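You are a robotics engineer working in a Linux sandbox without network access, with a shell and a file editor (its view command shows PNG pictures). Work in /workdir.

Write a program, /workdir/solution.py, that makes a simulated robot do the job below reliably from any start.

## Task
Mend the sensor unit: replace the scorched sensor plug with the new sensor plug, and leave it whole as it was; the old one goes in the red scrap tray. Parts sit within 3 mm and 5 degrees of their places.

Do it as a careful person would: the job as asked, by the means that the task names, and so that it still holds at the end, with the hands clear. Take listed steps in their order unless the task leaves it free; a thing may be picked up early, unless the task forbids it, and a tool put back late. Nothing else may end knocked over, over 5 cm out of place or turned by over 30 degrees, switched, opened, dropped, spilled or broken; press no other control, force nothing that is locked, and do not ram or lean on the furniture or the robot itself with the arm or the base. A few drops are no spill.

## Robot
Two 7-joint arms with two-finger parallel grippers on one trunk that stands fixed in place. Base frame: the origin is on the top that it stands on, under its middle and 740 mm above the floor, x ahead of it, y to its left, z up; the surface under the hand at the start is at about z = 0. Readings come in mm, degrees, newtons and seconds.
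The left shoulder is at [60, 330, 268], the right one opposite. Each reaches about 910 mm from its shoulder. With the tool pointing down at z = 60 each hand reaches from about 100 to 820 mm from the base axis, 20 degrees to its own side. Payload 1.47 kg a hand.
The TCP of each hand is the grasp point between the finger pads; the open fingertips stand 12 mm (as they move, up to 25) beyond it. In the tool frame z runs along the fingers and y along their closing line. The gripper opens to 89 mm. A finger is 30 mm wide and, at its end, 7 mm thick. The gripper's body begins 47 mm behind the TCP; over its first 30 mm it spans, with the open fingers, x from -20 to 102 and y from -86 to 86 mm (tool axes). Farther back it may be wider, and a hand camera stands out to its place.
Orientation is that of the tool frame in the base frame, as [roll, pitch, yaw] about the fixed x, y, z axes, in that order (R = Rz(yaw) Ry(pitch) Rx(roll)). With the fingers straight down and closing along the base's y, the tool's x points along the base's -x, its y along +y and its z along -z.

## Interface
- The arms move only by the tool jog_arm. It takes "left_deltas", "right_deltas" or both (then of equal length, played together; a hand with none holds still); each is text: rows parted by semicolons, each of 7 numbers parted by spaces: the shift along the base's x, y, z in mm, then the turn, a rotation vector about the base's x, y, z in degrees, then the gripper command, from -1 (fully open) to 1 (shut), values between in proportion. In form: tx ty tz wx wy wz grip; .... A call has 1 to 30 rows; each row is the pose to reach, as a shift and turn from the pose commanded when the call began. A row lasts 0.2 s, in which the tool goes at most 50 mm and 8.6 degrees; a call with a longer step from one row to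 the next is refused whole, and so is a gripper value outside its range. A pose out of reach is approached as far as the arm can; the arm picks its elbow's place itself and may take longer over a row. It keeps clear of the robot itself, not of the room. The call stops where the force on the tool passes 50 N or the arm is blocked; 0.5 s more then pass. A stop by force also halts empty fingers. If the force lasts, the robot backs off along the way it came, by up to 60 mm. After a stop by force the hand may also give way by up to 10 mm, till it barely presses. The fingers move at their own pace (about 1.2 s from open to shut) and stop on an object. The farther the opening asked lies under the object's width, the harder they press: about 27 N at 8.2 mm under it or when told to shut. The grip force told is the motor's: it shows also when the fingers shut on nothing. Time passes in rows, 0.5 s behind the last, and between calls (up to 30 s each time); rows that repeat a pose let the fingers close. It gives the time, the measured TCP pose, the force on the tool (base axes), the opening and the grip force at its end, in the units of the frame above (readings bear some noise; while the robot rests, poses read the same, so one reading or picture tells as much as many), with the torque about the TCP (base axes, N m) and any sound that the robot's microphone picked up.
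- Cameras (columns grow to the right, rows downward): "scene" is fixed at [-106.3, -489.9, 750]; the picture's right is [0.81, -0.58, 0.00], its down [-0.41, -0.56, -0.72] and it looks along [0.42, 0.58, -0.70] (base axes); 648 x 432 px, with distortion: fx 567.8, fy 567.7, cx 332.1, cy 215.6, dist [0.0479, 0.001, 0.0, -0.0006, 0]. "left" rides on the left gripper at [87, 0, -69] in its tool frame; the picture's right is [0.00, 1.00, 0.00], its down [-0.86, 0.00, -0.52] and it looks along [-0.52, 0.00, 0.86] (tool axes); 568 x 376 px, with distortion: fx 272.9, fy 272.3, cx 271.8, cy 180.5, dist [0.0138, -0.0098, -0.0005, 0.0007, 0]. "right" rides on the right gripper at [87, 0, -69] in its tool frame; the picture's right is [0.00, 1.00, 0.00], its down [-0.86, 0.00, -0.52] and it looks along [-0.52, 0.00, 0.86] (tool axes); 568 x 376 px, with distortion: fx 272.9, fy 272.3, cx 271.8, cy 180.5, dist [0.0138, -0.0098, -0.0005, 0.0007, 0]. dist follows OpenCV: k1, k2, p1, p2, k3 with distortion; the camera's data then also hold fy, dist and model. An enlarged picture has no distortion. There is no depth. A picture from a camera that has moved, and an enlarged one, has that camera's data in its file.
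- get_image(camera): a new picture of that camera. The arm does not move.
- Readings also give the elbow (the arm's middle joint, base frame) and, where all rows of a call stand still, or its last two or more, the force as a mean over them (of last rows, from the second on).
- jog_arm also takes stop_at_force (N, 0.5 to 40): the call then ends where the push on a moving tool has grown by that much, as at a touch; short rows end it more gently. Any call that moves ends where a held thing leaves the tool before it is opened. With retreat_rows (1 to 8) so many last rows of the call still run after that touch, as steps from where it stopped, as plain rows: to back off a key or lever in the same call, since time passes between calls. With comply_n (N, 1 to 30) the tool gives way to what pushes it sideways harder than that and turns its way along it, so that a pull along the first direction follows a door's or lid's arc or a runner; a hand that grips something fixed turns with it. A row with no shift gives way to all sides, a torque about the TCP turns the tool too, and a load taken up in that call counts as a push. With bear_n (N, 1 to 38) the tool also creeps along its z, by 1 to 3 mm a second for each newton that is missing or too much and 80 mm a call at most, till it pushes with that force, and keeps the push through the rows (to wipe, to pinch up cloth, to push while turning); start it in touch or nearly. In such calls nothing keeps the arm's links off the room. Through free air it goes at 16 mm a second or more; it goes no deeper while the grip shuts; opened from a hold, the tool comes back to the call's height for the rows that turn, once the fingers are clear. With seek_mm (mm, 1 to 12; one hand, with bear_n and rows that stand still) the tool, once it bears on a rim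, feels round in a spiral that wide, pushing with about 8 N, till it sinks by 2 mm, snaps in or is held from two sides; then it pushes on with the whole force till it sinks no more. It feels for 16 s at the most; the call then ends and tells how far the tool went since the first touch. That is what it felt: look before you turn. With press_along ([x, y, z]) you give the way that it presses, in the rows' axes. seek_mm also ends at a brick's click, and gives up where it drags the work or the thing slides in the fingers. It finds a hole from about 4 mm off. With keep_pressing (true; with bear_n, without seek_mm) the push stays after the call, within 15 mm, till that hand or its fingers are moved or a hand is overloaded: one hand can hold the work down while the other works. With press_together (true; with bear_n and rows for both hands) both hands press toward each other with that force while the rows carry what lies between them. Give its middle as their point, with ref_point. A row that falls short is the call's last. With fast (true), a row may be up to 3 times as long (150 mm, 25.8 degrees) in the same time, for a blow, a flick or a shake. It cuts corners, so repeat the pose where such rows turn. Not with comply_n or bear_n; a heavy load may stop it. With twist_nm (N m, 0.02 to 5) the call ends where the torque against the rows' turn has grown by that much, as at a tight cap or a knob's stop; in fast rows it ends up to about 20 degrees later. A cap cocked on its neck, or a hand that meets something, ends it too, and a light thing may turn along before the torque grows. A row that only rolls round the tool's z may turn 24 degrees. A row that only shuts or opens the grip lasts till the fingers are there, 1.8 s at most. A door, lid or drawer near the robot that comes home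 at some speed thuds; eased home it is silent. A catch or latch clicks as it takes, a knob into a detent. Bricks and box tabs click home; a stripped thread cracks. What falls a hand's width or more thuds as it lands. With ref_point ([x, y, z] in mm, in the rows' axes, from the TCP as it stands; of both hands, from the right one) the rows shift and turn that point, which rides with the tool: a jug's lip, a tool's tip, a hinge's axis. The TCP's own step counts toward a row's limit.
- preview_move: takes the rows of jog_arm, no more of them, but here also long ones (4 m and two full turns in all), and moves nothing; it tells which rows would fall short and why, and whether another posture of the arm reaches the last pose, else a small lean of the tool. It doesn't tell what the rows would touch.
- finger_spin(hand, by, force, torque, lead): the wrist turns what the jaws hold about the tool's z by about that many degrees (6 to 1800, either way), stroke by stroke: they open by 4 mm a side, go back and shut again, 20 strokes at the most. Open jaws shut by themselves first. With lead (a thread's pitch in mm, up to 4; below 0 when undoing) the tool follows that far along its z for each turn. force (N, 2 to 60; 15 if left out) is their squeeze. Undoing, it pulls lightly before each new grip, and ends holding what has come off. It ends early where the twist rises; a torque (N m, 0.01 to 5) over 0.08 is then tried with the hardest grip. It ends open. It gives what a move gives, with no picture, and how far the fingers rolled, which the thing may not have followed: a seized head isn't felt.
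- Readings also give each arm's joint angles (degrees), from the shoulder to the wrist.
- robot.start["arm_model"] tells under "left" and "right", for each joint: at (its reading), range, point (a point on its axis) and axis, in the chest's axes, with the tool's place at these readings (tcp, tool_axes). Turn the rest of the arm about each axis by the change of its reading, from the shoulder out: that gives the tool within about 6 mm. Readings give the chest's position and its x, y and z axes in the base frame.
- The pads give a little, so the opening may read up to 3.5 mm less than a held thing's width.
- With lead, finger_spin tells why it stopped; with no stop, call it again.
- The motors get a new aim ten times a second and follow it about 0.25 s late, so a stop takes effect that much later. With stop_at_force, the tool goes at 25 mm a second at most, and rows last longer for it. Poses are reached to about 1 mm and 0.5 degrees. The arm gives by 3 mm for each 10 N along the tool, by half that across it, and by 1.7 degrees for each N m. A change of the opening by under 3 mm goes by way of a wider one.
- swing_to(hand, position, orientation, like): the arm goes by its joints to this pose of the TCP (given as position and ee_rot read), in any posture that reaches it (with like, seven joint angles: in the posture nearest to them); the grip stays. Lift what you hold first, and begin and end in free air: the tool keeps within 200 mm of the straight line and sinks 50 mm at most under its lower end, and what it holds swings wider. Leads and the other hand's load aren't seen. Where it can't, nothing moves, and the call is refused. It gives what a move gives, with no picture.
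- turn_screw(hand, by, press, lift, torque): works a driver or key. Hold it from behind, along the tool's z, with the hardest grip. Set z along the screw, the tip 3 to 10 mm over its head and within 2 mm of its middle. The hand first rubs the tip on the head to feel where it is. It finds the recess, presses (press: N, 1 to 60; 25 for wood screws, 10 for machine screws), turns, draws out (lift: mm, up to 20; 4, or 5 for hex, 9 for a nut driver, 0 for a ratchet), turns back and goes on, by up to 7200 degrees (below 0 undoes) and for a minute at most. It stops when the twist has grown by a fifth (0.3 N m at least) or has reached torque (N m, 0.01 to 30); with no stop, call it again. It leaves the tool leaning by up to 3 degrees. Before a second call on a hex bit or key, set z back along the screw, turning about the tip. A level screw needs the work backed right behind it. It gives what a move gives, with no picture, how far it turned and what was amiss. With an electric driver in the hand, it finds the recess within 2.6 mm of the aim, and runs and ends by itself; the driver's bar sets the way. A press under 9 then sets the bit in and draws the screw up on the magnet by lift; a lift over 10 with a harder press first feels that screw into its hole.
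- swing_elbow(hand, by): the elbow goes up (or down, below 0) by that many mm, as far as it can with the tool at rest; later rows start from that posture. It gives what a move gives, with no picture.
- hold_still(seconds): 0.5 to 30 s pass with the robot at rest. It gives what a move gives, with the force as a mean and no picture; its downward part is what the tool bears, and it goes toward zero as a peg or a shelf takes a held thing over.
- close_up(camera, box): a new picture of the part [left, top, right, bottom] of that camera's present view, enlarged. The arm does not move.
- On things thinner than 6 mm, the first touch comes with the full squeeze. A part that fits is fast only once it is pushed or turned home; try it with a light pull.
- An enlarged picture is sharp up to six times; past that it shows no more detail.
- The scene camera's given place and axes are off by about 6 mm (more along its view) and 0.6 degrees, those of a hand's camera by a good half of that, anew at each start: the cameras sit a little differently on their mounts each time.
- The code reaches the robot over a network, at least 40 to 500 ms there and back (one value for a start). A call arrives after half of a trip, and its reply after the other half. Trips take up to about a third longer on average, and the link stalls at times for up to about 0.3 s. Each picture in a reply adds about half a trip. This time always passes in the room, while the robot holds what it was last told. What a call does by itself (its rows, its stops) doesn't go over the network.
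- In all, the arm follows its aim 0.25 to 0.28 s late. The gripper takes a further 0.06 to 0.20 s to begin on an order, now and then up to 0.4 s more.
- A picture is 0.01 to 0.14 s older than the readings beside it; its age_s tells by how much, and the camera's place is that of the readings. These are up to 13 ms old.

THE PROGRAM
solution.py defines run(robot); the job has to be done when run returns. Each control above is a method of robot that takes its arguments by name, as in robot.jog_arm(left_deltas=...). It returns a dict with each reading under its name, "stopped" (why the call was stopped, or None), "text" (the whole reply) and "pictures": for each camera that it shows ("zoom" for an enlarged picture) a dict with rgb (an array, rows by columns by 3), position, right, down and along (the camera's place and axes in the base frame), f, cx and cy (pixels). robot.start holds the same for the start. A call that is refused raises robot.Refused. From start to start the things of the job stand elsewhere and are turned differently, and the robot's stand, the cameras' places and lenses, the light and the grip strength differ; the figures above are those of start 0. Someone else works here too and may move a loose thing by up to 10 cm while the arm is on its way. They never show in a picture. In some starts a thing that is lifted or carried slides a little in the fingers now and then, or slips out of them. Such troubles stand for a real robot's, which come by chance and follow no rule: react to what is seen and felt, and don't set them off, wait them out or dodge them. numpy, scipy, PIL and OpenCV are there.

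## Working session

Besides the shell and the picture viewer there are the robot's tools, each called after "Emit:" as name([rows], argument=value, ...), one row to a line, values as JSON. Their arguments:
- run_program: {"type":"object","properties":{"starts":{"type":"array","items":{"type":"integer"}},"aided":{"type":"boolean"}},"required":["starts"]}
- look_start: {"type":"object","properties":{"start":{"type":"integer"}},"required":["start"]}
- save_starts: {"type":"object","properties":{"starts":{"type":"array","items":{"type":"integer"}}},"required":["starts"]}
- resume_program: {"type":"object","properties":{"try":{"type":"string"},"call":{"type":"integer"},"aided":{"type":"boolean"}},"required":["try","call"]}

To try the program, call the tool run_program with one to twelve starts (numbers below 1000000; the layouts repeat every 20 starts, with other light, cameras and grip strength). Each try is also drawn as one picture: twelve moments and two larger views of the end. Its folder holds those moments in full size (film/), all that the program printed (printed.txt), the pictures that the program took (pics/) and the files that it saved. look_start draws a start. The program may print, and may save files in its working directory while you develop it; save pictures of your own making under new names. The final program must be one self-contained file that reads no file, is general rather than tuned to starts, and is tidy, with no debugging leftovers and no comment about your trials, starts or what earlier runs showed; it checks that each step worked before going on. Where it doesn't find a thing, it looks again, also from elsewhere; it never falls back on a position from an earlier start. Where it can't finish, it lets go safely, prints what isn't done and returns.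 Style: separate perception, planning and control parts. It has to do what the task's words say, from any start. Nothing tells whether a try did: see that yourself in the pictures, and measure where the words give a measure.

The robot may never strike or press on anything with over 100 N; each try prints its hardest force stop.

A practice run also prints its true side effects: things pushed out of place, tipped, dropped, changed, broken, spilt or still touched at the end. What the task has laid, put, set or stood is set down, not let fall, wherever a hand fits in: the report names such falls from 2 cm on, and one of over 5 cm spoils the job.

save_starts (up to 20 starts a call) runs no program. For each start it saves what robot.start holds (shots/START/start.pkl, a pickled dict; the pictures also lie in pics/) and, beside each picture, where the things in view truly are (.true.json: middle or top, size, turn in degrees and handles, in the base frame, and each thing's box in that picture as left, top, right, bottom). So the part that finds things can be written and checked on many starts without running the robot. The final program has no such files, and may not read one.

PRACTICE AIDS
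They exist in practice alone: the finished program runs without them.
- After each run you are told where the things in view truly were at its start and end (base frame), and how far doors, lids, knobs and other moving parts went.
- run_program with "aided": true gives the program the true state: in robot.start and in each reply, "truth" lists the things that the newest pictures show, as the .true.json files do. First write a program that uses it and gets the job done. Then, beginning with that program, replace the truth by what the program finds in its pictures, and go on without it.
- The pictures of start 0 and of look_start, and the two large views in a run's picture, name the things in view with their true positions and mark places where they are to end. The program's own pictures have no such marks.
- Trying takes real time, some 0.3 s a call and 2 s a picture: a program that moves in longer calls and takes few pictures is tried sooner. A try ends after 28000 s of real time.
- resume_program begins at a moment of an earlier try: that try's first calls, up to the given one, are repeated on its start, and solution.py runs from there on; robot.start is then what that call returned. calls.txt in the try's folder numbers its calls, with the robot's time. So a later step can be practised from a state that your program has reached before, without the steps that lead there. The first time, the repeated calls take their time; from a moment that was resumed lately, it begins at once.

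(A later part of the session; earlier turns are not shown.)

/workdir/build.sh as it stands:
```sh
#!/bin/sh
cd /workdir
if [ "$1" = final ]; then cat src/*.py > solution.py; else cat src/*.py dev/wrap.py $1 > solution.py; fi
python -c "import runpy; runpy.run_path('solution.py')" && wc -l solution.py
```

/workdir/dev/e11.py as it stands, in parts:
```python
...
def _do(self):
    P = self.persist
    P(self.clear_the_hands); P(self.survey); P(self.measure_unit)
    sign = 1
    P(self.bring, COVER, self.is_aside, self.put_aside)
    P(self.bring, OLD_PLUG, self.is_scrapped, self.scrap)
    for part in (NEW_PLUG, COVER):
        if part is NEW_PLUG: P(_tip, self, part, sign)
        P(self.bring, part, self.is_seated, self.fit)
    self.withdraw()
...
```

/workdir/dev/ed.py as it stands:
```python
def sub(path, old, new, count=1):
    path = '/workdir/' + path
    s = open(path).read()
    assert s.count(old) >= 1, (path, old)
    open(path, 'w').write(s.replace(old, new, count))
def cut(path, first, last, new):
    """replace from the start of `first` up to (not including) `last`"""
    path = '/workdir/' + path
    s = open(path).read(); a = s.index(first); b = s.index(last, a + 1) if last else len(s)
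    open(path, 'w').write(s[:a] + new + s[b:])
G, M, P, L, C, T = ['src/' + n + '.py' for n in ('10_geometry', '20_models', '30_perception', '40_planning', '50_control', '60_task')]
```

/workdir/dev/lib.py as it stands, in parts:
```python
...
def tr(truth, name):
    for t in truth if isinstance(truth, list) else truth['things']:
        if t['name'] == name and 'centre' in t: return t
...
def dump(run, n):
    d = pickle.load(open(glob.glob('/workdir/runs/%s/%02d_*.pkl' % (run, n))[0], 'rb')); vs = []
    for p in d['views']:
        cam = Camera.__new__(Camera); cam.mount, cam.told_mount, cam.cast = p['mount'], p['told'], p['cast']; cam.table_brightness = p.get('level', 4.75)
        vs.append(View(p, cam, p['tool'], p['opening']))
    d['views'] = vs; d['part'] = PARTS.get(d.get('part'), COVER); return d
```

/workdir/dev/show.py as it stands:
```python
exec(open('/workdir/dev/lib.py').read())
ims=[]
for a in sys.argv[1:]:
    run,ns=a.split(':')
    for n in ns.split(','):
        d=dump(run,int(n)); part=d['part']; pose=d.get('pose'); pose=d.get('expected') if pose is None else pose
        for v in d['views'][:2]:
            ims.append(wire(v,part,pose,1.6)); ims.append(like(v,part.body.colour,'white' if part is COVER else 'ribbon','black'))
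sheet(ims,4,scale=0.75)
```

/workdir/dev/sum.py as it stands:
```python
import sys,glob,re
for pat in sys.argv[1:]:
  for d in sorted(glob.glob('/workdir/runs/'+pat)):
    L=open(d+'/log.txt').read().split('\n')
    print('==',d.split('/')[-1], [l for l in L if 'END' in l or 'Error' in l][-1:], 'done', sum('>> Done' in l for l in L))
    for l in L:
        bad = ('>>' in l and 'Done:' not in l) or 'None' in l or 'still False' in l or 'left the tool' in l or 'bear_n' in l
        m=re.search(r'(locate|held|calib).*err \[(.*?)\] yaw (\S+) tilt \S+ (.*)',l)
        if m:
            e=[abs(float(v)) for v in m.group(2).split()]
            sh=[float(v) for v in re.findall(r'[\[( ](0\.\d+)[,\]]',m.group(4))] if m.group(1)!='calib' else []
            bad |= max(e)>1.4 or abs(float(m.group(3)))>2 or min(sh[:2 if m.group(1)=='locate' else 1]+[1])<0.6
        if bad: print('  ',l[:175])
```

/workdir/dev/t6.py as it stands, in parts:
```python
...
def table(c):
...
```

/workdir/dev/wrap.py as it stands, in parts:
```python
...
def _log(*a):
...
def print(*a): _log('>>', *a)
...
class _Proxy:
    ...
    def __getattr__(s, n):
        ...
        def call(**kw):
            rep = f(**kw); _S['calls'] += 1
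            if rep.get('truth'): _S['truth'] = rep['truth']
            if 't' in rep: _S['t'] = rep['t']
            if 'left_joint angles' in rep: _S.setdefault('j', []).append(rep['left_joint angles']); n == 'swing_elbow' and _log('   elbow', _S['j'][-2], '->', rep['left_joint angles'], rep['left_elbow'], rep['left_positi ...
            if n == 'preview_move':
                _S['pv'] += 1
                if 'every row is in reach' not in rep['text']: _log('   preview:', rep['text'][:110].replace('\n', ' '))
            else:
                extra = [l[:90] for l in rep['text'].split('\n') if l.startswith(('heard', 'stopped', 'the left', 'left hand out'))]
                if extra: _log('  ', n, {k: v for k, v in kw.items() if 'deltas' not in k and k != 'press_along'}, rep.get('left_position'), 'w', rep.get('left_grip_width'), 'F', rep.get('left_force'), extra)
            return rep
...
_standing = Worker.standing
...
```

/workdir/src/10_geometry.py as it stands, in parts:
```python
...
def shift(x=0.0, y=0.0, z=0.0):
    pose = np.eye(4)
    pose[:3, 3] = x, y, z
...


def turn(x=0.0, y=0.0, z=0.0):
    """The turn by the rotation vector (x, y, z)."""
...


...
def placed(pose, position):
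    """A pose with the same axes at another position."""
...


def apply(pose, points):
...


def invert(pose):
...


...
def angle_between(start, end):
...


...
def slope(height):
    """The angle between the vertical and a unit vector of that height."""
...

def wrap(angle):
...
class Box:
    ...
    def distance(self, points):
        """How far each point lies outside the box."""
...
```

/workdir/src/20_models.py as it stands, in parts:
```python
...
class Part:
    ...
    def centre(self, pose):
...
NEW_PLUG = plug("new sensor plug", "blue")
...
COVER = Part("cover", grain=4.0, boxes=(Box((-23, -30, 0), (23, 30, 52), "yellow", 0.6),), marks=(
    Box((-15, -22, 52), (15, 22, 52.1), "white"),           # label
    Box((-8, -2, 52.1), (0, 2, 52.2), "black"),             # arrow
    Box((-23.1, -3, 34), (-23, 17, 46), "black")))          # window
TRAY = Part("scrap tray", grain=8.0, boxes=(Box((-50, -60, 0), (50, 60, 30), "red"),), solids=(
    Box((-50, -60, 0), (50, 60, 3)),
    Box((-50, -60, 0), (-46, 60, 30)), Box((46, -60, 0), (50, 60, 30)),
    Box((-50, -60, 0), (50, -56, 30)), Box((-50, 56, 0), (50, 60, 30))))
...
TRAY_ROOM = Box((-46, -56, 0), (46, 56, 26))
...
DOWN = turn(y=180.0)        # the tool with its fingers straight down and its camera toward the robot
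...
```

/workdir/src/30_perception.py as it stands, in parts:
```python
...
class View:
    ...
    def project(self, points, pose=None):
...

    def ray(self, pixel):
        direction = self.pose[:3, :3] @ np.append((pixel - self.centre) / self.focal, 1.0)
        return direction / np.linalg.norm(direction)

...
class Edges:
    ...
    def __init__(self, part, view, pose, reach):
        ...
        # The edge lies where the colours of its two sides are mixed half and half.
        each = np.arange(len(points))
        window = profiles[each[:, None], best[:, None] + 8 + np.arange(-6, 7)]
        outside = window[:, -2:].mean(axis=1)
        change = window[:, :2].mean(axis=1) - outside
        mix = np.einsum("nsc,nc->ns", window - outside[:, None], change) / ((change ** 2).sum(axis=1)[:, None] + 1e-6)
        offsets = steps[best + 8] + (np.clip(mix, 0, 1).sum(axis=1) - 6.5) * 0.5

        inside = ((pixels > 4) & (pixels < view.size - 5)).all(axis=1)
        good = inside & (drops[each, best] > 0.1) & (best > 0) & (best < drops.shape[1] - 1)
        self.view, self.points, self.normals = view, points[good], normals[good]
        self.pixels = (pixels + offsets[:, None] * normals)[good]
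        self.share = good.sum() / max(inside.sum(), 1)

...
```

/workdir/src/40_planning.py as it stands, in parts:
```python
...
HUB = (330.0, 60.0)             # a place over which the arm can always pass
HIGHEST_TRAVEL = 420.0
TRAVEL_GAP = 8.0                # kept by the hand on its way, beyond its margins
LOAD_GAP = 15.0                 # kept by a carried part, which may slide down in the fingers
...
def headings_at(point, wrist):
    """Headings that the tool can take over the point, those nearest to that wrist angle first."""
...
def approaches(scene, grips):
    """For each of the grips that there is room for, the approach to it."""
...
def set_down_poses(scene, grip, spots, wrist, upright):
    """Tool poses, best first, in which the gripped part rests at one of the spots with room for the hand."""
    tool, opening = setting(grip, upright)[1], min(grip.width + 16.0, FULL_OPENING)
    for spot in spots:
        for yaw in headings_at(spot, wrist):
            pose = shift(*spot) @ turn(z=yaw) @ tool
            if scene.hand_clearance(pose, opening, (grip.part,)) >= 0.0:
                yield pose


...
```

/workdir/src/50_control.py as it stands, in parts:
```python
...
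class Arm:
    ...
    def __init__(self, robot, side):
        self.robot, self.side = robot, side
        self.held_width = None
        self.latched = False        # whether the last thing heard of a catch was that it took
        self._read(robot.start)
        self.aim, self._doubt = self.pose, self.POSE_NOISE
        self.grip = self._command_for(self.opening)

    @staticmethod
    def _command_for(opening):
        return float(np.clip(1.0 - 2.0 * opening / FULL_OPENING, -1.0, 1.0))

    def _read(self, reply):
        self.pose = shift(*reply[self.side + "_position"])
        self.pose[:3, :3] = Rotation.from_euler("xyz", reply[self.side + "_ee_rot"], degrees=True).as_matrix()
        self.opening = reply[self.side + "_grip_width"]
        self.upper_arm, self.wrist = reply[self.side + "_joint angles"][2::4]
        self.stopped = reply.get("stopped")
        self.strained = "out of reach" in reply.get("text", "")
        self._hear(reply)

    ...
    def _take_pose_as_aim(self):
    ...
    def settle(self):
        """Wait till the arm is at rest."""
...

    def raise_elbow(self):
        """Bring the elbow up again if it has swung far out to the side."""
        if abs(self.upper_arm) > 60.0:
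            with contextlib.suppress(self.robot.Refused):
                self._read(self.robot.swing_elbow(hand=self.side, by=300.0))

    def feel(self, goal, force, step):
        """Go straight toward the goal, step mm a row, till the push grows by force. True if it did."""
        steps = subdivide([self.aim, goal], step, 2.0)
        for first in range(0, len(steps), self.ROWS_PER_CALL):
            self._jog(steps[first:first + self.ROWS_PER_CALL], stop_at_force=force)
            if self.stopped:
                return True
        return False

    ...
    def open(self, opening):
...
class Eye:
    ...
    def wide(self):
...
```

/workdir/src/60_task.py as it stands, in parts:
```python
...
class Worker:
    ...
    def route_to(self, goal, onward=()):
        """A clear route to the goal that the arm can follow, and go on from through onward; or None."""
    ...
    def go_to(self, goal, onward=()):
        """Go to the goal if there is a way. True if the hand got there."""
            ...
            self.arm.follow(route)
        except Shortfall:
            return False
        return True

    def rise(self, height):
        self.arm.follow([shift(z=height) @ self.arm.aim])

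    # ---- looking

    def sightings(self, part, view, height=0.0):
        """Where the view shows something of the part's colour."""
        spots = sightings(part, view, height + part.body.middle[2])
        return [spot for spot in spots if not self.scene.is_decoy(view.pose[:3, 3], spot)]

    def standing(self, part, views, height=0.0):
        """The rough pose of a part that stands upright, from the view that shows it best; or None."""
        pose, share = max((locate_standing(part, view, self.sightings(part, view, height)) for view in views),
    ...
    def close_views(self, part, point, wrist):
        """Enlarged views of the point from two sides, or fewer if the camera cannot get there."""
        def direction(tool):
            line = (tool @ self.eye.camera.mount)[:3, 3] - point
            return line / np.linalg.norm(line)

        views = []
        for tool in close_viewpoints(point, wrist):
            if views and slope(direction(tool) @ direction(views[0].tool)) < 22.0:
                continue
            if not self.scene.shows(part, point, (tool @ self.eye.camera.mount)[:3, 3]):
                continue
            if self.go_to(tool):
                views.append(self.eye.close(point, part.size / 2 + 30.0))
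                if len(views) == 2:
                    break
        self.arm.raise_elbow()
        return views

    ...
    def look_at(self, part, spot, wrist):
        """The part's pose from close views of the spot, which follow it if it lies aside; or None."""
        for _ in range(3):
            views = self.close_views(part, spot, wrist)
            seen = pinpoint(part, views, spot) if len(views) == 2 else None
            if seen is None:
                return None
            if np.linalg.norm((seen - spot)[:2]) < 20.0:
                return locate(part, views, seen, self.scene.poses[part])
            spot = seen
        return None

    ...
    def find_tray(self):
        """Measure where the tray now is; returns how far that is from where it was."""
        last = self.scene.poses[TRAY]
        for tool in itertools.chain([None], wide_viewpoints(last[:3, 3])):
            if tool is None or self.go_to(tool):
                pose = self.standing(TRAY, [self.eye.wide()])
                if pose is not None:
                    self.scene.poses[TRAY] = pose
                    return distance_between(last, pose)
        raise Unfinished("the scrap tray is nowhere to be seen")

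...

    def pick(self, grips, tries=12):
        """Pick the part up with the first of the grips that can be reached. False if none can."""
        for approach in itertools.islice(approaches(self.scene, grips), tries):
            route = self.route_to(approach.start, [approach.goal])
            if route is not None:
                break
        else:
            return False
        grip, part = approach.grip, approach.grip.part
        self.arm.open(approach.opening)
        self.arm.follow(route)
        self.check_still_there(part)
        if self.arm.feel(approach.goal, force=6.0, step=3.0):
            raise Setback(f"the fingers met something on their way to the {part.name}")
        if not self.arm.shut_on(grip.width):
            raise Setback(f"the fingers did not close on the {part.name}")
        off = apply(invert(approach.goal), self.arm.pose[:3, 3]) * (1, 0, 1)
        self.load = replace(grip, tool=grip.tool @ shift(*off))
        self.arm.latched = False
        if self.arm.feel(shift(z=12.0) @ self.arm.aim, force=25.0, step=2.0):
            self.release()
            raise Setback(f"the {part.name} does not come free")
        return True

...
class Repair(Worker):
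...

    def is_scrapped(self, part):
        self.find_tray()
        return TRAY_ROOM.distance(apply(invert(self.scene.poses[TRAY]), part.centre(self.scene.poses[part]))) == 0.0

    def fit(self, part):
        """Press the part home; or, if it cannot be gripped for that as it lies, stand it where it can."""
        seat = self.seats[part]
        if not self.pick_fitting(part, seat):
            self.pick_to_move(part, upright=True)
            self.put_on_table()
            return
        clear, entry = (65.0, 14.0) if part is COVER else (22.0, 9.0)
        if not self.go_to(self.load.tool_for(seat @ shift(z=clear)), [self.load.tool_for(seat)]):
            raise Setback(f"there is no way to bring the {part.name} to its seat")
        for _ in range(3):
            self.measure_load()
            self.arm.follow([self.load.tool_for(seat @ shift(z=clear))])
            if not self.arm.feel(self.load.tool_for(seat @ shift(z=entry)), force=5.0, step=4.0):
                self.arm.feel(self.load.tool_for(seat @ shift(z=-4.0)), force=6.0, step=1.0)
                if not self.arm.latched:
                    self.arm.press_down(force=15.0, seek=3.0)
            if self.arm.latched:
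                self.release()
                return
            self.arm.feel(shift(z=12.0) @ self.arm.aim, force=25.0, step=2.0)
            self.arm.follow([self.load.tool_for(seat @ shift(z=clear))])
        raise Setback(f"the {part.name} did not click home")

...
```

```bash
cd /workdir && sed -n '/318.2 #183/,/352.9/p' runs/023_start10/log.txt | cut -c1-210; grep "elbow \[" runs/023_*/log.txt | cut -c1-200; grep -A3 "scrap tr None" runs/023_start19/log.txt | cut -c1-150;  python dev/show.py 023_start19:7,8 023_start10:7 022_start14:8
```

```text
 318.2 #183 shut 24 23.9 [258.3 181.3  31. ] hd 105 tilt 0
 320.3 #185    preview: left hand would fall short: row 3, 4 (row 3: the arm would meet the robot's body; short by 4.0 mm and 2.0 degr
 320.3 #186    preview: left hand would fall short: row 5, 6 (row 5: the arm would meet the robot's body; short by 15.0 mm and 6.0 deg
 320.3 #186 >> Trying again: there is no way to bring the new sensor plug to its seat.
 335.1 #192    jog_arm {'stop_at_force': 3.5} [260.9, 180.2, 30.9] w 23.9 F [1.2, -0.7, 0.9] ['stopped in row 15 (left hand): the force on the tool changed by as much as was asked; the ']
 339.7 #196    preview: left hand would fall short: row 1 (row 1: the arm would meet the robot's body; short by 62.0 mm and 44.0 degre
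 339.7 #197    preview: left hand would fall short: row 2, 3 (row 2: joint 6, 7 at its end (1 is at the shoulder); short by 114.0 mm a
 339.7 #198    preview: left hand would fall short: row 1 (row 1: joint 6, 7 at its end (1 is at the shoulder); short by 57.0 mm and 4
 339.7 #199    preview: left hand would fall short: row 2, 3 (row 2: joint 6, 7 at its end (1 is at the shoulder); short by 114.0 mm a
 345.1 #204    preview: left hand would fall short: row 1 (row 1: joint 6, 7 at its end (1 is at the shoulder); short by 28.0 mm and 0
 345.1 #205    preview: left hand would fall short: row 2, 3 (row 2: joint 6, 7 at its end (1 is at the shoulder); short by 119.0 mm a
 352.9 #210    elbow [-61.7, -64.2, 76.0, 142.4, -116.8, -77.7, 149.1] -> [-54.9, -31.1, 83.3, 137.5, -140.6, -53.9, 174.9] [20.6, 179.9, 521.8] [253.3, 125.6, 121.5] None
runs/023_start10/log.txt: 252.2 #148    elbow [-62.8, -57.0, 80.0, 135.9, -120.4, -73.2, 154.5] -> [-60.6, -31.8, 89.4, 132.0, -140.4, -55.8, 175.2] [30.6, 174.5, 516.2] [266.7, 105.7, 126.6] None
runs/023_start10/log.txt: 352.9 #210    elbow [-61.7, -64.2, 76.0, 142.4, -116.8, -77.7, 149.1] -> [-54.9, -31.1, 83.3, 137.5, -140.6, -53.9, 174.9] [20.6, 179.9, 521.8] [253.3, 125.6, 121.5] None
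runs/023_start10/log.txt: 405.4 #238    elbow [-59.4, -60.6, 86.9, 110.2, -118.9, -82.8, 156.3] -> [-64.0, -37.6, 107.4, 106.6, -140.6, -66.4, 174.1] [18.9, 133.3, 490.4] [225.3, -34.3, 161.0] None
runs/023_start10/log.txt: 423.7 #253    elbow [-102.9, -65.4, 83.8, 118.4, -114.5, -83.4, 157.6] -> [-105.2, -39.9, 101.1, 114.7, -135.6, -64.4, 175.0] [160.1, 156.0, 485.6] [418.2, 208.5, 141.4] None
runs/023_start10/log.txt: 482.9 #282    elbow [-60.3, -58.0, 88.3, 107.1, -121.1, -82.6, 165.8] -> [-61.3, -47.6, 96.8, 105.5, -130.4, -74.8, 173.0] [1.5, 111.5, 459.2] [226.2, -41.7, 172.5] None
runs/023_start7/log.txt: 304.5 #192    elbow [-50.2, 52.3, 124.3, 152.5, -43.9, 70.5, -31.2] -> [-92.1, 31.0, 161.3, 155.5, -11.6, 54.8, -58.5] [71.8, 441.8, 544.2] [167.3, 50.9, 161.8] None
runs/023_start7/log.txt: 317.9 #202    elbow [-86.2, -23.6, 144.7, 105.6, 16.2, 56.0, -66.5] -> [-101.4, -20.7, 162.1, 106.0, 7.6, 54.7, -60.7] [104.1, 185.3, 526.5] [312.2, -155.4, 141.3] None
runs/023_start7/log.txt: 349.0 #224    elbow [-89.0, -16.0, 142.8, 115.9, 12.4, 51.8, -140.1] -> [-89.0, -16.0, 142.8, 115.9, 12.4, 51.8, -140.1] [91.3, 211.1, 536.6] [343.5, -91.0, 139.6] None
runs/023_start7/log.txt: 358.9 #234    elbow [-93.7, -22.6, 146.3, 105.8, 14.6, 55.9, -140.8] -> [-112.6, -19.7, 167.7, 106.0, 4.7, 54.8, -134.0] [125.5, 201.2, 527.3] [363.6, -124.6, 145.9] None
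runs/023_start7/log.txt: 403.1 #262    elbow [-85.9, 35.1, 150.1, 153.9, -19.6, 59.0, -90.6] -> [-91.6, 33.4, 155.4, 154.1, -15.8, 57.9, -93.9] [79.5, 454.9, 540.9] [197.2, 63.8, 172.8] None
 111.4 #77 standing scrap tr None False 7
 118.4 #81 standing scrap tr [ 317.9 -243.1   15. ] hd -179.9 lean 0.0 | err [ 2.9 -3.1  0. ] yaw -180 tilt 0 [0.97] 8
 123.9 #86 still True 0.97 9
 129.5 #88 shut 24 24.1 [305.  -39.9  72.1] hd -1 tilt 0
```

View /workdir/tmp/a.png

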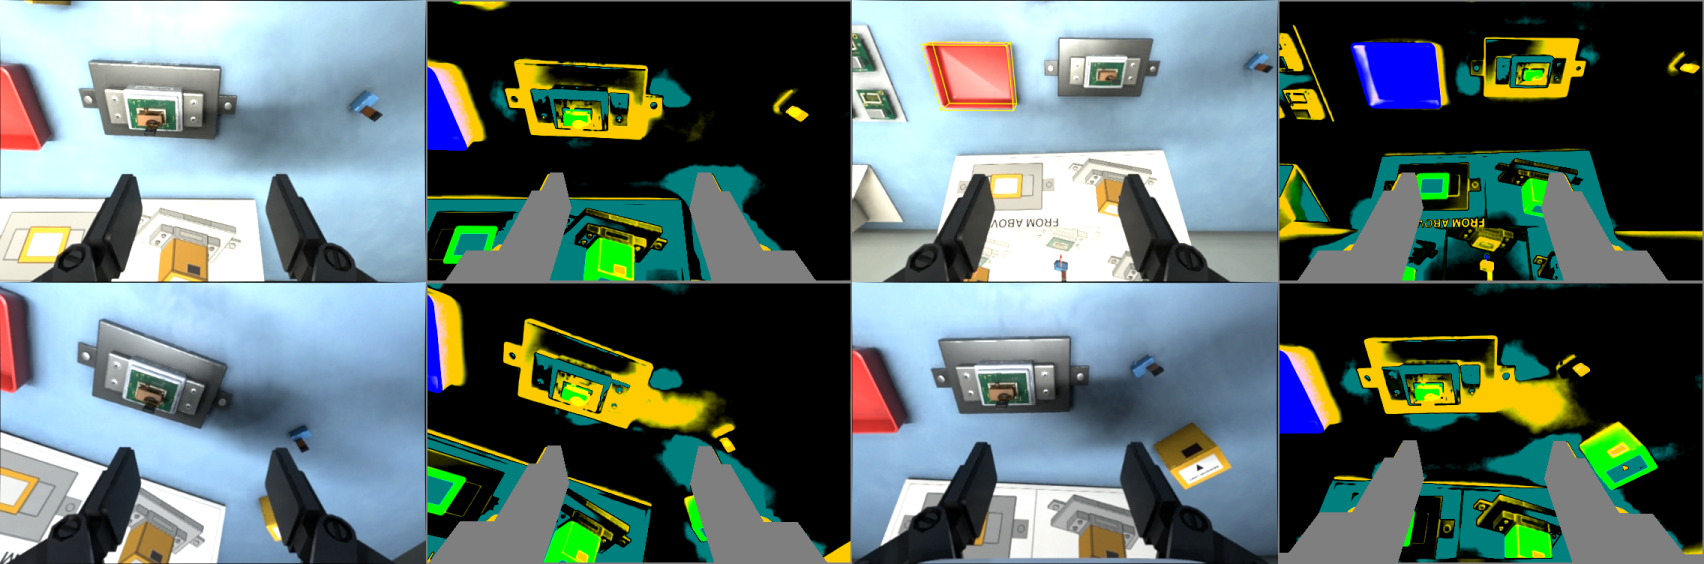

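```bash
cd /workdir && python - <<'E'
exec(open('/workdir/dev/ed.py').read())
sub(C, """        self.upper_arm, self.wrist = reply[self.side + "_joint angles"][2::4]
""", """        self.joints = list(reply[self.side + "_joint angles"])
""")
sub(C, """        self.grip = self._command_for(self.opening)

""", '''        self.grip = self._command_for(self.opening)
        self._usual_joints = self.joints

    @property
    def wrist(self):
        return self.joints[6]

    @property
    def tangled(self):
        """Whether the upper arm or the forearm has rolled far over, or the wrist is bent the other way."""
        return abs(self.joints[2]) > 75.0 or abs(self.joints[4]) > 75.0 or self.joints[5] < 15.0

''')
cut(C, "    def raise_elbow(self):", "    def feel(self, goal", '''    def swing_to(self, goal):
        """Go to the goal by the joints, into the usual posture, if the robot finds a way."""
        angles = Rotation.from_matrix(goal[:3, :3]).as_euler("xyz", degrees=True)
        with contextlib.suppress(self.robot.Refused):
            self._read(self.robot.swing_to(hand=self.side, position=goal[:3, 3].tolist(),
                                           orientation=angles.tolist(), like=self._usual_joints))
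            self.settle()
            self._take_pose_as_aim()

''')
sub(T, "        self.arm.raise_elbow()\n", "")
sub(T, """    # ---- looking
""", '''    def untangle(self):
        """If the arm has worked itself into an awkward posture, swing it out of that, high over the table."""
        if self.arm.tangled and any(self.go_to(placed(turn(z=yaw) @ self.arm.aim, HIGH_POSE[:3, 3]))
                                    for yaw in (0, -60, 60)):
            self.arm.swing_to(HIGH_POSE)

    # ---- looking
''')
sub(L, "HIGHEST_TRAVEL = 420.0\n", "HIGH_POSE = shift(330.0, 120.0, 450.0) @ DOWN\nHIGHEST_TRAVEL = 420.0\n")
sub(T, '''        """The part's pose from close views of the spot, which follow it if it lies aside; or None."""
''', '''        """The part's pose from close views of the spot, which follow it if it lies aside; or None."""
        self.untangle()
''')
cut(T, "    def pick(self, grips, tries=12):", "        grip, part = approach.grip", '''    def plan_pick(self, grips):
        """The approach and route for the first grip that can be reached, passing over the likes of any that cannot."""
        missed = []
        others = (grip for grip in grips if all(angle_between(grip.tool, tool) > 12.0 for tool in missed))
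        for approach in approaches(self.scene, others):
            route = self.route_to(approach.start, [approach.goal])
            if route is not None:
                return approach, route
            missed.append(approach.grip.tool)
        return None, None

    def pick(self, grips):
        """Pick the part up with the first of the grips that can be reached. False if none can."""
        self.untangle()
        approach, route = self.plan_pick(grips)
        if approach is None:
            return False
''')
sub(L, """    for spot in spots:
        for yaw in headings_at(spot, wrist):
""", """    if slope(-tool[2, 2]) > 20.0:       # the arm bends best with tilted fingers pointing back toward it
        wrist = -125.0
    for spot in spots:
        for yaw in headings_at(spot, wrist):
""")
cut(T, "    def is_scrapped(self, part):", "    def fit(self", '''    def is_scrapped(self, part):
        def outside():
            return TRAY_ROOM.distance(apply(invert(self.scene.poses[TRAY]), part.centre(self.scene.poses[part])))

        if outside() < 100.0:
            self.find_tray()
        return outside() == 0.0

''')
sub(T, """                pose = self.standing(TRAY, [self.eye.wide()])
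                if pose is not None:
""", """                view = self.eye.wide()
                pose = self.standing(TRAY, [view])
                if pose is not None and view.frames(apply(pose, TRAY.corners)).mean() > 0.7:
""")
sub(P, """    def ray(self, pixel):""", '''    def frames(self, points):
        """Whether each point lies within the picture."""
        pixels = self.project(points)
        return ((pixels > 4) & (pixels < self.size - 5)).all(axis=-1)

    def ray(self, pixel):''')
sub(P, "inside = ((pixels > 4) & (pixels < view.size - 5)).all(axis=1)", "inside = view.frames(apply(pose, points))")
sub('dev/wrap.py', "n == 'swing_elbow' and _log('   elbow',", "n == 'swing_to' and _log('   SWING None',")
sub('dev/e11.py', "    sign = 1\n", "    sign = 1 if self.seats[COVER][1, 3] > 0 else -1\n")
sub('dev/e11.py', "        if part is NEW_PLUG: P(_tip, self, part, sign)", "        P(_tip, self, part, sign)")
E
./build.sh dev/e11.py; OMP_NUM_THREADS=1 python - <<'E'
exec(open('/workdir/dev/lib.py').read())
import collections; c=collections.Counter()
for f in sorted(glob.glob('/workdir/runs/0[12][35]_*/*_standing.pkl')+glob.glob('/workdir/runs/02[12]_*/*_standing.pkl')):
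    d=dump(f.split('/')[-2],int(os.path.basename(f).split('_')[0]))
    if d['part'] is TRAY and d['pose'] is not None:
        t=d['truth'] and tr(d['truth'],'red scrap tray'); n=int(d['views'][0].frames(apply(d['pose'],TRAY.corners)).sum())
        c[n]+=1
        if t and np.linalg.norm(d['pose'][:2,3]-t['centre'][:2])>8: print(f[-40:],n,d['pose'][:2,3]-t['centre'][:2])
print(c)
E
```

```text
1748 solution.py
/workdir/runs/015_start1/09_standing.pkl 5 [  1.88 -12.74]
/workdir/runs/015_start3/08_standing.pkl 3 [  0.03 -11.66]
/workdir/runs/015_start3/13_standing.pkl 8 [ 8.19 -1.88]
/workdir/runs/021_start6/08_standing.pkl 5 [ -2.25 -15.1 ]
workdir/runs/022_start15/08_standing.pkl 4 [  2.96 -15.21]
workdir/runs/022_start16/08_standing.pkl 6 [  1.17 -12.51]
Counter({8: 67, 5: 2, 3: 1, 4: 1, 6: 1, 7: 1})
```

```bash
cd /workdir && sed -i 's/view.frames(apply(pose, TRAY.corners)).mean() > 0.7/view.frames(apply(pose, TRAY.corners)).all()/' src/60_task.py && ./build.sh dev/e11.py
```

```text
1748 solution.py
```

Emit:
run_program(starts=[10,7,12,27], aided=true)

```text
start 10: the program ran to its end; ended at 579 s after 299 calls; force stops 0; side effects: none; picture: runs/024_start10/film.png
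truly, at the start (base frame, mm): new sensor plug middle [263.0, 210.0, 19.0], turned 144.0 degrees; unit cover middle [255.0, 10.0, 58.0], turned -90.0 degrees; red scrap tray top [265.0, -190.0, 3.0], turned -90.0 degrees; sensor unit leaflet middle [515.0, -42.0, 133.0], turned -96.0 degrees; red scrap tray middle [265.0, -190.0, 15.0], turned -90.0 degrees; sensor board middle [317.0, -373.0, 17.0], turned -91.0 degrees; sensor board middle [233.0, -373.0, 17.0], turned -88.0 degrees; board rest middle [275.0, -410.0, 6.0], turned -90.0 degrees; sensor board middle [317.0, -447.0, 17.0], turned -87.0 degrees
truly, at the end (base frame, mm): unit cover middle [255.0, 10.0, 58.0], turned -90.0 degrees; scorched sensor plug middle [261.0, -191.0, 23.0], turned -101.0 degrees; red scrap tray top [265.0, -190.0, 3.0], turned -90.0 degrees; red scrap tray middle [265.0, -190.0, 15.0], turned -90.0 degrees; sensor unit leaflet middle [515.0, -42.0, 133.0], turned -96.0 degrees; board carrier middle [250.0, -670.0, 31.0], turned -90.0 degrees; clamp bar middle [370.0, -670.0, 17.0], turned -90.0 degrees; sensor board middle [233.0, -447.0, 17.0], turned -93.0 degrees; sensor board middle [317.0, -447.0, 17.0], turned -87.0 degrees; bar rest middle [370.0, -670.0, 6.0], turned -90.0 degrees; sensor board middle [233.0, -373.0, 17.0], turned -88.0 degrees; sensor board middle [317.0, -373.0, 17.0], turned -91.0 degrees; board rest middle [275.0, -410.0, 6.0], turned -90.0 degrees; carrier leaflet middle [554.0, -670.0, 133.0], turned -90.0 degrees

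start 7: the program ran to its end; ended at 652 s after 367 calls; force stops 0; side effects: none; picture: runs/024_start7/film.png
truly, at the start (base frame, mm): new sensor plug middle [251.0, 166.0, 19.0], turned -115.0 degrees; unit cover middle [205.0, 10.0, 58.0], turned -90.0 degrees; red scrap tray top [215.0, -190.0, 3.0], turned -90.0 degrees; sensor unit leaflet middle [437.0, 144.0, 133.0], turned -76.0 degrees; red scrap tray middle [215.0, -190.0, 15.0], turned -90.0 degrees; sensor board middle [267.0, -373.0, 17.0], turned -91.0 degrees; sensor board middle [183.0, -373.0, 17.0], turned -88.0 degrees; board rest middle [225.0, -410.0, 6.0], turned -90.0 degrees; sensor board middle [267.0, -447.0, 17.0], turned -87.0 degrees
truly, at the end (base frame, mm): unit cover middle [205.0, 10.0, 58.0], turned -90.0 degrees; scorched sensor plug middle [217.0, -192.0, 23.0], turned -100.0 degrees; red scrap tray top [215.0, -190.0, 3.0], turned -90.0 degrees; red scrap tray middle [215.0, -190.0, 15.0], turned -90.0 degrees; sensor unit leaflet middle [437.0, 144.0, 133.0], turned -76.0 degrees; board carrier middle [200.0, -670.0, 31.0], turned -90.0 degrees; clamp bar middle [320.0, -670.0, 17.0], turned -90.0 degrees; bar rest middle [320.0, -670.0, 6.0], turned -90.0 degrees; carrier leaflet middle [504.0, -670.0, 133.0], turned -90.0 degrees; sensor board middle [267.0, -447.0, 17.0], turned -87.0 degrees; sensor board middle [183.0, -447.0, 17.0], turned -93.0 degrees; sensor board middle [183.0, -373.0, 17.0], turned -88.0 degrees; sensor board middle [267.0, -373.0, 17.0], turned -91.0 degrees; board rest middle [225.0, -410.0, 6.0], turned -90.0 degrees

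start 12: the program ran to its end; ended at 473 s after 308 calls; force stops 0; side effects: none; picture: runs/024_start12/film.png
truly, at the start (base frame, mm): new sensor plug middle [178.0, 5.0, 19.0], turned 79.0 degrees; unit cover middle [305.0, 10.0, 58.0], turned -90.0 degrees; red scrap tray top [315.0, -190.0, 3.0], turned -90.0 degrees; sensor unit leaflet middle [519.0, 90.0, 133.0], turned -83.0 degrees; red scrap tray middle [315.0, -190.0, 15.0], turned -90.0 degrees; sensor board middle [367.0, -373.0, 17.0], turned -91.0 degrees; sensor board middle [283.0, -373.0, 17.0], turned -88.0 degrees; board rest middle [325.0, -410.0, 6.0], turned -90.0 degrees; sensor board middle [367.0, -447.0, 17.0], turned -87.0 degrees; sensor board middle [283.0, -447.0, 17.0], turned -93.0 degrees
truly, at the end (base frame, mm): unit cover middle [305.0, 10.0, 58.0], turned -90.0 degrees; scorched sensor plug middle [317.0, -192.0, 23.0], turned -101.0 degrees; red scrap tray top [315.0, -190.0, 3.0], turned -90.0 degrees; red scrap tray middle [315.0, -190.0, 15.0], turned -90.0 degrees; sensor unit leaflet middle [519.0, 90.0, 133.0], turned -83.0 degrees; board carrier middle [300.0, -670.0, 31.0], turned -90.0 degrees; sensor board middle [283.0, -447.0, 17.0], turned -93.0 degrees; clamp bar middle [420.0, -670.0, 17.0], turned -90.0 degrees; sensor board middle [283.0, -373.0, 17.0], turned -88.0 degrees; sensor board middle [367.0, -447.0, 17.0], turned -87.0 degrees; sensor board middle [367.0, -373.0, 17.0], turned -91.0 degrees; bar rest middle [420.0, -670.0, 6.0], turned -90.0 degrees; board rest middle [325.0, -410.0, 6.0], turned -90.0 degrees

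start 27: the program ran to its end; ended at 693 s after 371 calls; force stops 0; side effects: none; picture: runs/024_start27/film.png
truly, at the start (base frame, mm): new sensor plug middle [251.0, 166.0, 19.0], turned -115.0 degrees; unit cover middle [205.0, 10.0, 58.0], turned -90.0 degrees; red scrap tray top [215.0, -190.0, 3.0], turned -90.0 degrees; sensor unit leaflet middle [437.0, 144.0, 133.0], turned -76.0 degrees; red scrap tray middle [215.0, -190.0, 15.0], turned -90.0 degrees; sensor board middle [267.0, -373.0, 17.0], turned -91.0 degrees; sensor board middle [267.0, -447.0, 17.0], turned -87.0 degrees; sensor board middle [183.0, -373.0, 17.0], turned -88.0 degrees; board rest middle [225.0, -410.0, 6.0], turned -90.0 degrees; sensor board middle [183.0, -447.0, 17.0], turned -93.0 degrees
truly, at the end (base frame, mm): unit cover middle [205.0, 10.0, 58.0], turned -90.0 degrees; scorched sensor plug middle [221.0, -192.0, 23.0], turned -102.0 degrees; red scrap tray top [215.0, -190.0, 3.0], turned -90.0 degrees; red scrap tray middle [215.0, -190.0, 15.0], turned -90.0 degrees; sensor unit leaflet middle [437.0, 144.0, 133.0], turned -76.0 degrees; board carrier middle [200.0, -670.0, 31.0], turned -90.0 degrees; clamp bar middle [320.0, -670.0, 17.0], turned -90.0 degrees; bar rest middle [320.0, -670.0, 6.0], turned -90.0 degrees; carrier leaflet middle [504.0, -670.0, 133.0], turned -90.0 degrees; sensor board middle [267.0, -447.0, 17.0], turned -87.0 degrees; sensor board middle [183.0, -447.0, 17.0], turned -93.0 degrees; sensor board middle [183.0, -373.0, 17.0], turned -88.0 degrees; sensor board middle [267.0, -373.0, 17.0], turned -91.0 degrees; board rest middle [225.0, -410.0, 6.0], turned -90.0 degrees
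```

```bash
cd /workdir && python dev/sum.py '024_*' | cut -c1-160 | grep -v "bear_n\|left the tool"; grep -h "TIP" runs/024_*/log.txt | cut -c1-70;  grep -c "preview:" runs/024_*/log.txt
```

```text
== 024_start10 [' 578.8 #299 END real 591s previews 54 j3 -114.6 60.3 j7 -171.6 170.2'] done 4
    133.2 #78 locate scorched [253.8  10.   59. ] hd -3.6 lean 0.0 | err [-0.2 -0.   0. ] yaw -4 tilt 0 [0.95, 0.89] 3.5s 6
    249.4 #133    SWING None [-63.5, -46.3, 47.4, 93.2, -137.8, -92.2, 168.1] -> [62.8, -22.8, -17.5, 101.1, -6.8, 100.5, -134.8] [42.3, 395.8, 559.5] [330.6, 1
    250.7 #134 SHORT None [ 0.6 -0.1  0.2] [  38.1   -1.9 -170.5] False
    325.0 #168    SWING None [46.8, -15.0, -36.0, 107.6, 43.5, 110.6, -110.8] -> [59.2, -22.3, -15.1, 101.0, -5.6, 100.5, -135.7] [38.7, 392.6, 556.9] [330.1, 1
    327.7 #170 SHORT None [ 0.5 -0.5 -0.5] [ 24.4 -53.8 -44.4] False
    508.6 #260    SWING None [92.3, -48.3, -59.8, 115.6, 22.1, 87.8, -85.5] -> [61.2, -22.6, -16.3, 101.1, -6.4, 100.6, -134.9] [41.6, 394.3, 556.9] [330.1, 119
    509.9 #261 SHORT None [-0.1 -0.3  0.2] [ 29.  -57.8 -47.3] False
== 024_start12 [' 473.4 #308 END real 510s previews 54 j3 -104.7 56.0 j7 -175.8 57.4'] done 4
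     81.8 #54 >> Trying again: the part slipped in the fingers.
    249.4 #167 >> Trying again: the part slipped in the fingers.
    413.0 #268    SWING None [103.5, -55.7, -62.7, 112.0, 14.4, 89.2, -80.4] -> [51.8, -21.7, -9.9, 101.2, -3.8, 100.2, -137.8] [30.6, 383.7, 558.4] [330.2, 119
    415.3 #270 SHORT None [-0.3 -0.3 -0.3] [ 26.2 -58.7 -42.7] False
== 024_start27 [' 692.4 #371 END real 699s previews 64 j3 -113.6 42.8 j7 -151.7 147.5'] done 4
    295.9 #169    SWING None [73.2, -47.1, -19.9, 124.0, -19.7, 76.6, 11.6] -> [58.4, -22.3, -14.4, 101.1, -5.7, 100.4, -135.9] [35.5, 392.4, 559.6] [330.2, 120
    297.1 #170 SHORT None [ 0.1  0.1 -0.2] [  29.6  -12.1 -132.2] False
    344.3 #190 >> Trying again: the part slipped in the fingers.
    420.4 #230    SWING None [50.8, -42.1, -33.0, 130.5, 38.3, 76.1, -85.6] -> [58.4, -22.5, -14.5, 101.4, -5.5, 100.1, -136.0] [36.1, 394.0, 556.2] [330.0, 120
    422.9 #232 SHORT None [ 0.4  0.3 -0. ] [ 40.5 -50.  -70.3] False
    556.2 #300    SWING None [57.9, -43.5, -15.9, 123.2, -3.5, 75.1, -18.1] -> [59.2, -22.2, -15.2, 100.9, -5.6, 100.6, -135.8] [37.2, 394.2, 557.0] [330.0, 119
    557.4 #301 SHORT None [-0.1 -0.2  0. ] [  25.4  -15.4 -115.4] False
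    623.8 #331    SWING None [46.8, -47.3, -29.3, 136.3, 40.1, 68.8, -81.6] -> [58.8, -22.1, -14.9, 100.8, -5.5, 100.7, -136.1] [39.1, 390.9, 557.8] [330.3, 119
    626.2 #333 SHORT None [ 0.  -0.4  0.1] [ 46.4 -50.  -76.4] False
== 024_start7 [' 651.7 #367 END real 668s previews 63 j3 -142.1 63.8 j7 -161.6 83.9'] done 4
    271.4 #158    SWING None [113.0, 51.9, -141.5, 105.4, 57.7, 129.5, 63.1] -> [51.8, -21.9, -9.7, 101.2, -3.9, 100.2, -137.8] [30.9, 384.9, 559.7] [329.5, 119
    272.6 #159 SHORT None [-0.4 -0.4 -0.3] [ 22.7  17.4 103.2] False
    343.5 #190    SWING None [52.2, -39.1, -35.0, 127.7, 38.9, 80.2, -88.7] -> [51.6, -21.7, -9.9, 101.0, -3.4, 100.3, -138.3] [30.1, 382.7, 557.0] [330.1, 119.
    344.6 #191 SHORT None [-0.1 -0.1  0.1] [ 38.3 -51.  -66.8] False
    428.1 #240 still False -0.77 22
    428.1 #240 >> Trying again: the cover is no longer where it was.
    528.0 #295 >> Trying again: the part slipped in the fingers.
    587.1 #327    SWING None [51.8, -55.0, -28.7, 141.9, 33.8, 57.4, -71.1] -> [51.5, -21.8, -9.7, 101.2, -3.7, 100.2, -138.3] [28.8, 383.7, 559.0] [330.2, 120.
    589.4 #329 SHORT None [-0.1  0.1 -0.2] [ 50.  -47.8 -82.5] False
 225.3 #124 TIP new sensor plug 1 [280. 160.   0.] 174.60575953331082
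 432.5 #225 TIP cover 1 [380. 260.   0.] 109.86091272167381
 176.5 #119 TIP new sensor plug 1 [340. 320.   0.] 37.95459151111277
 345.7 #233 TIP cover 1 [320. 240.   0.] 87.3065079995144
 277.0 #160 TIP new sensor plug 1 [320. 400.   0.] 135.0684881594922
 537.8 #291 TIP cover 1 [300. 420.   0.] 117.65604521958346
 249.7 #149 TIP new sensor plug 1 [320. 400.   0.] 255.1684881594922
 480.4 #271 TIP cover 1 [320. 420.   0.] 134.3934920004856
runs/024_start10/log.txt:4
runs/024_start12/log.txt:0
runs/024_start27/log.txt:0
runs/024_start7/log.txt:0
```

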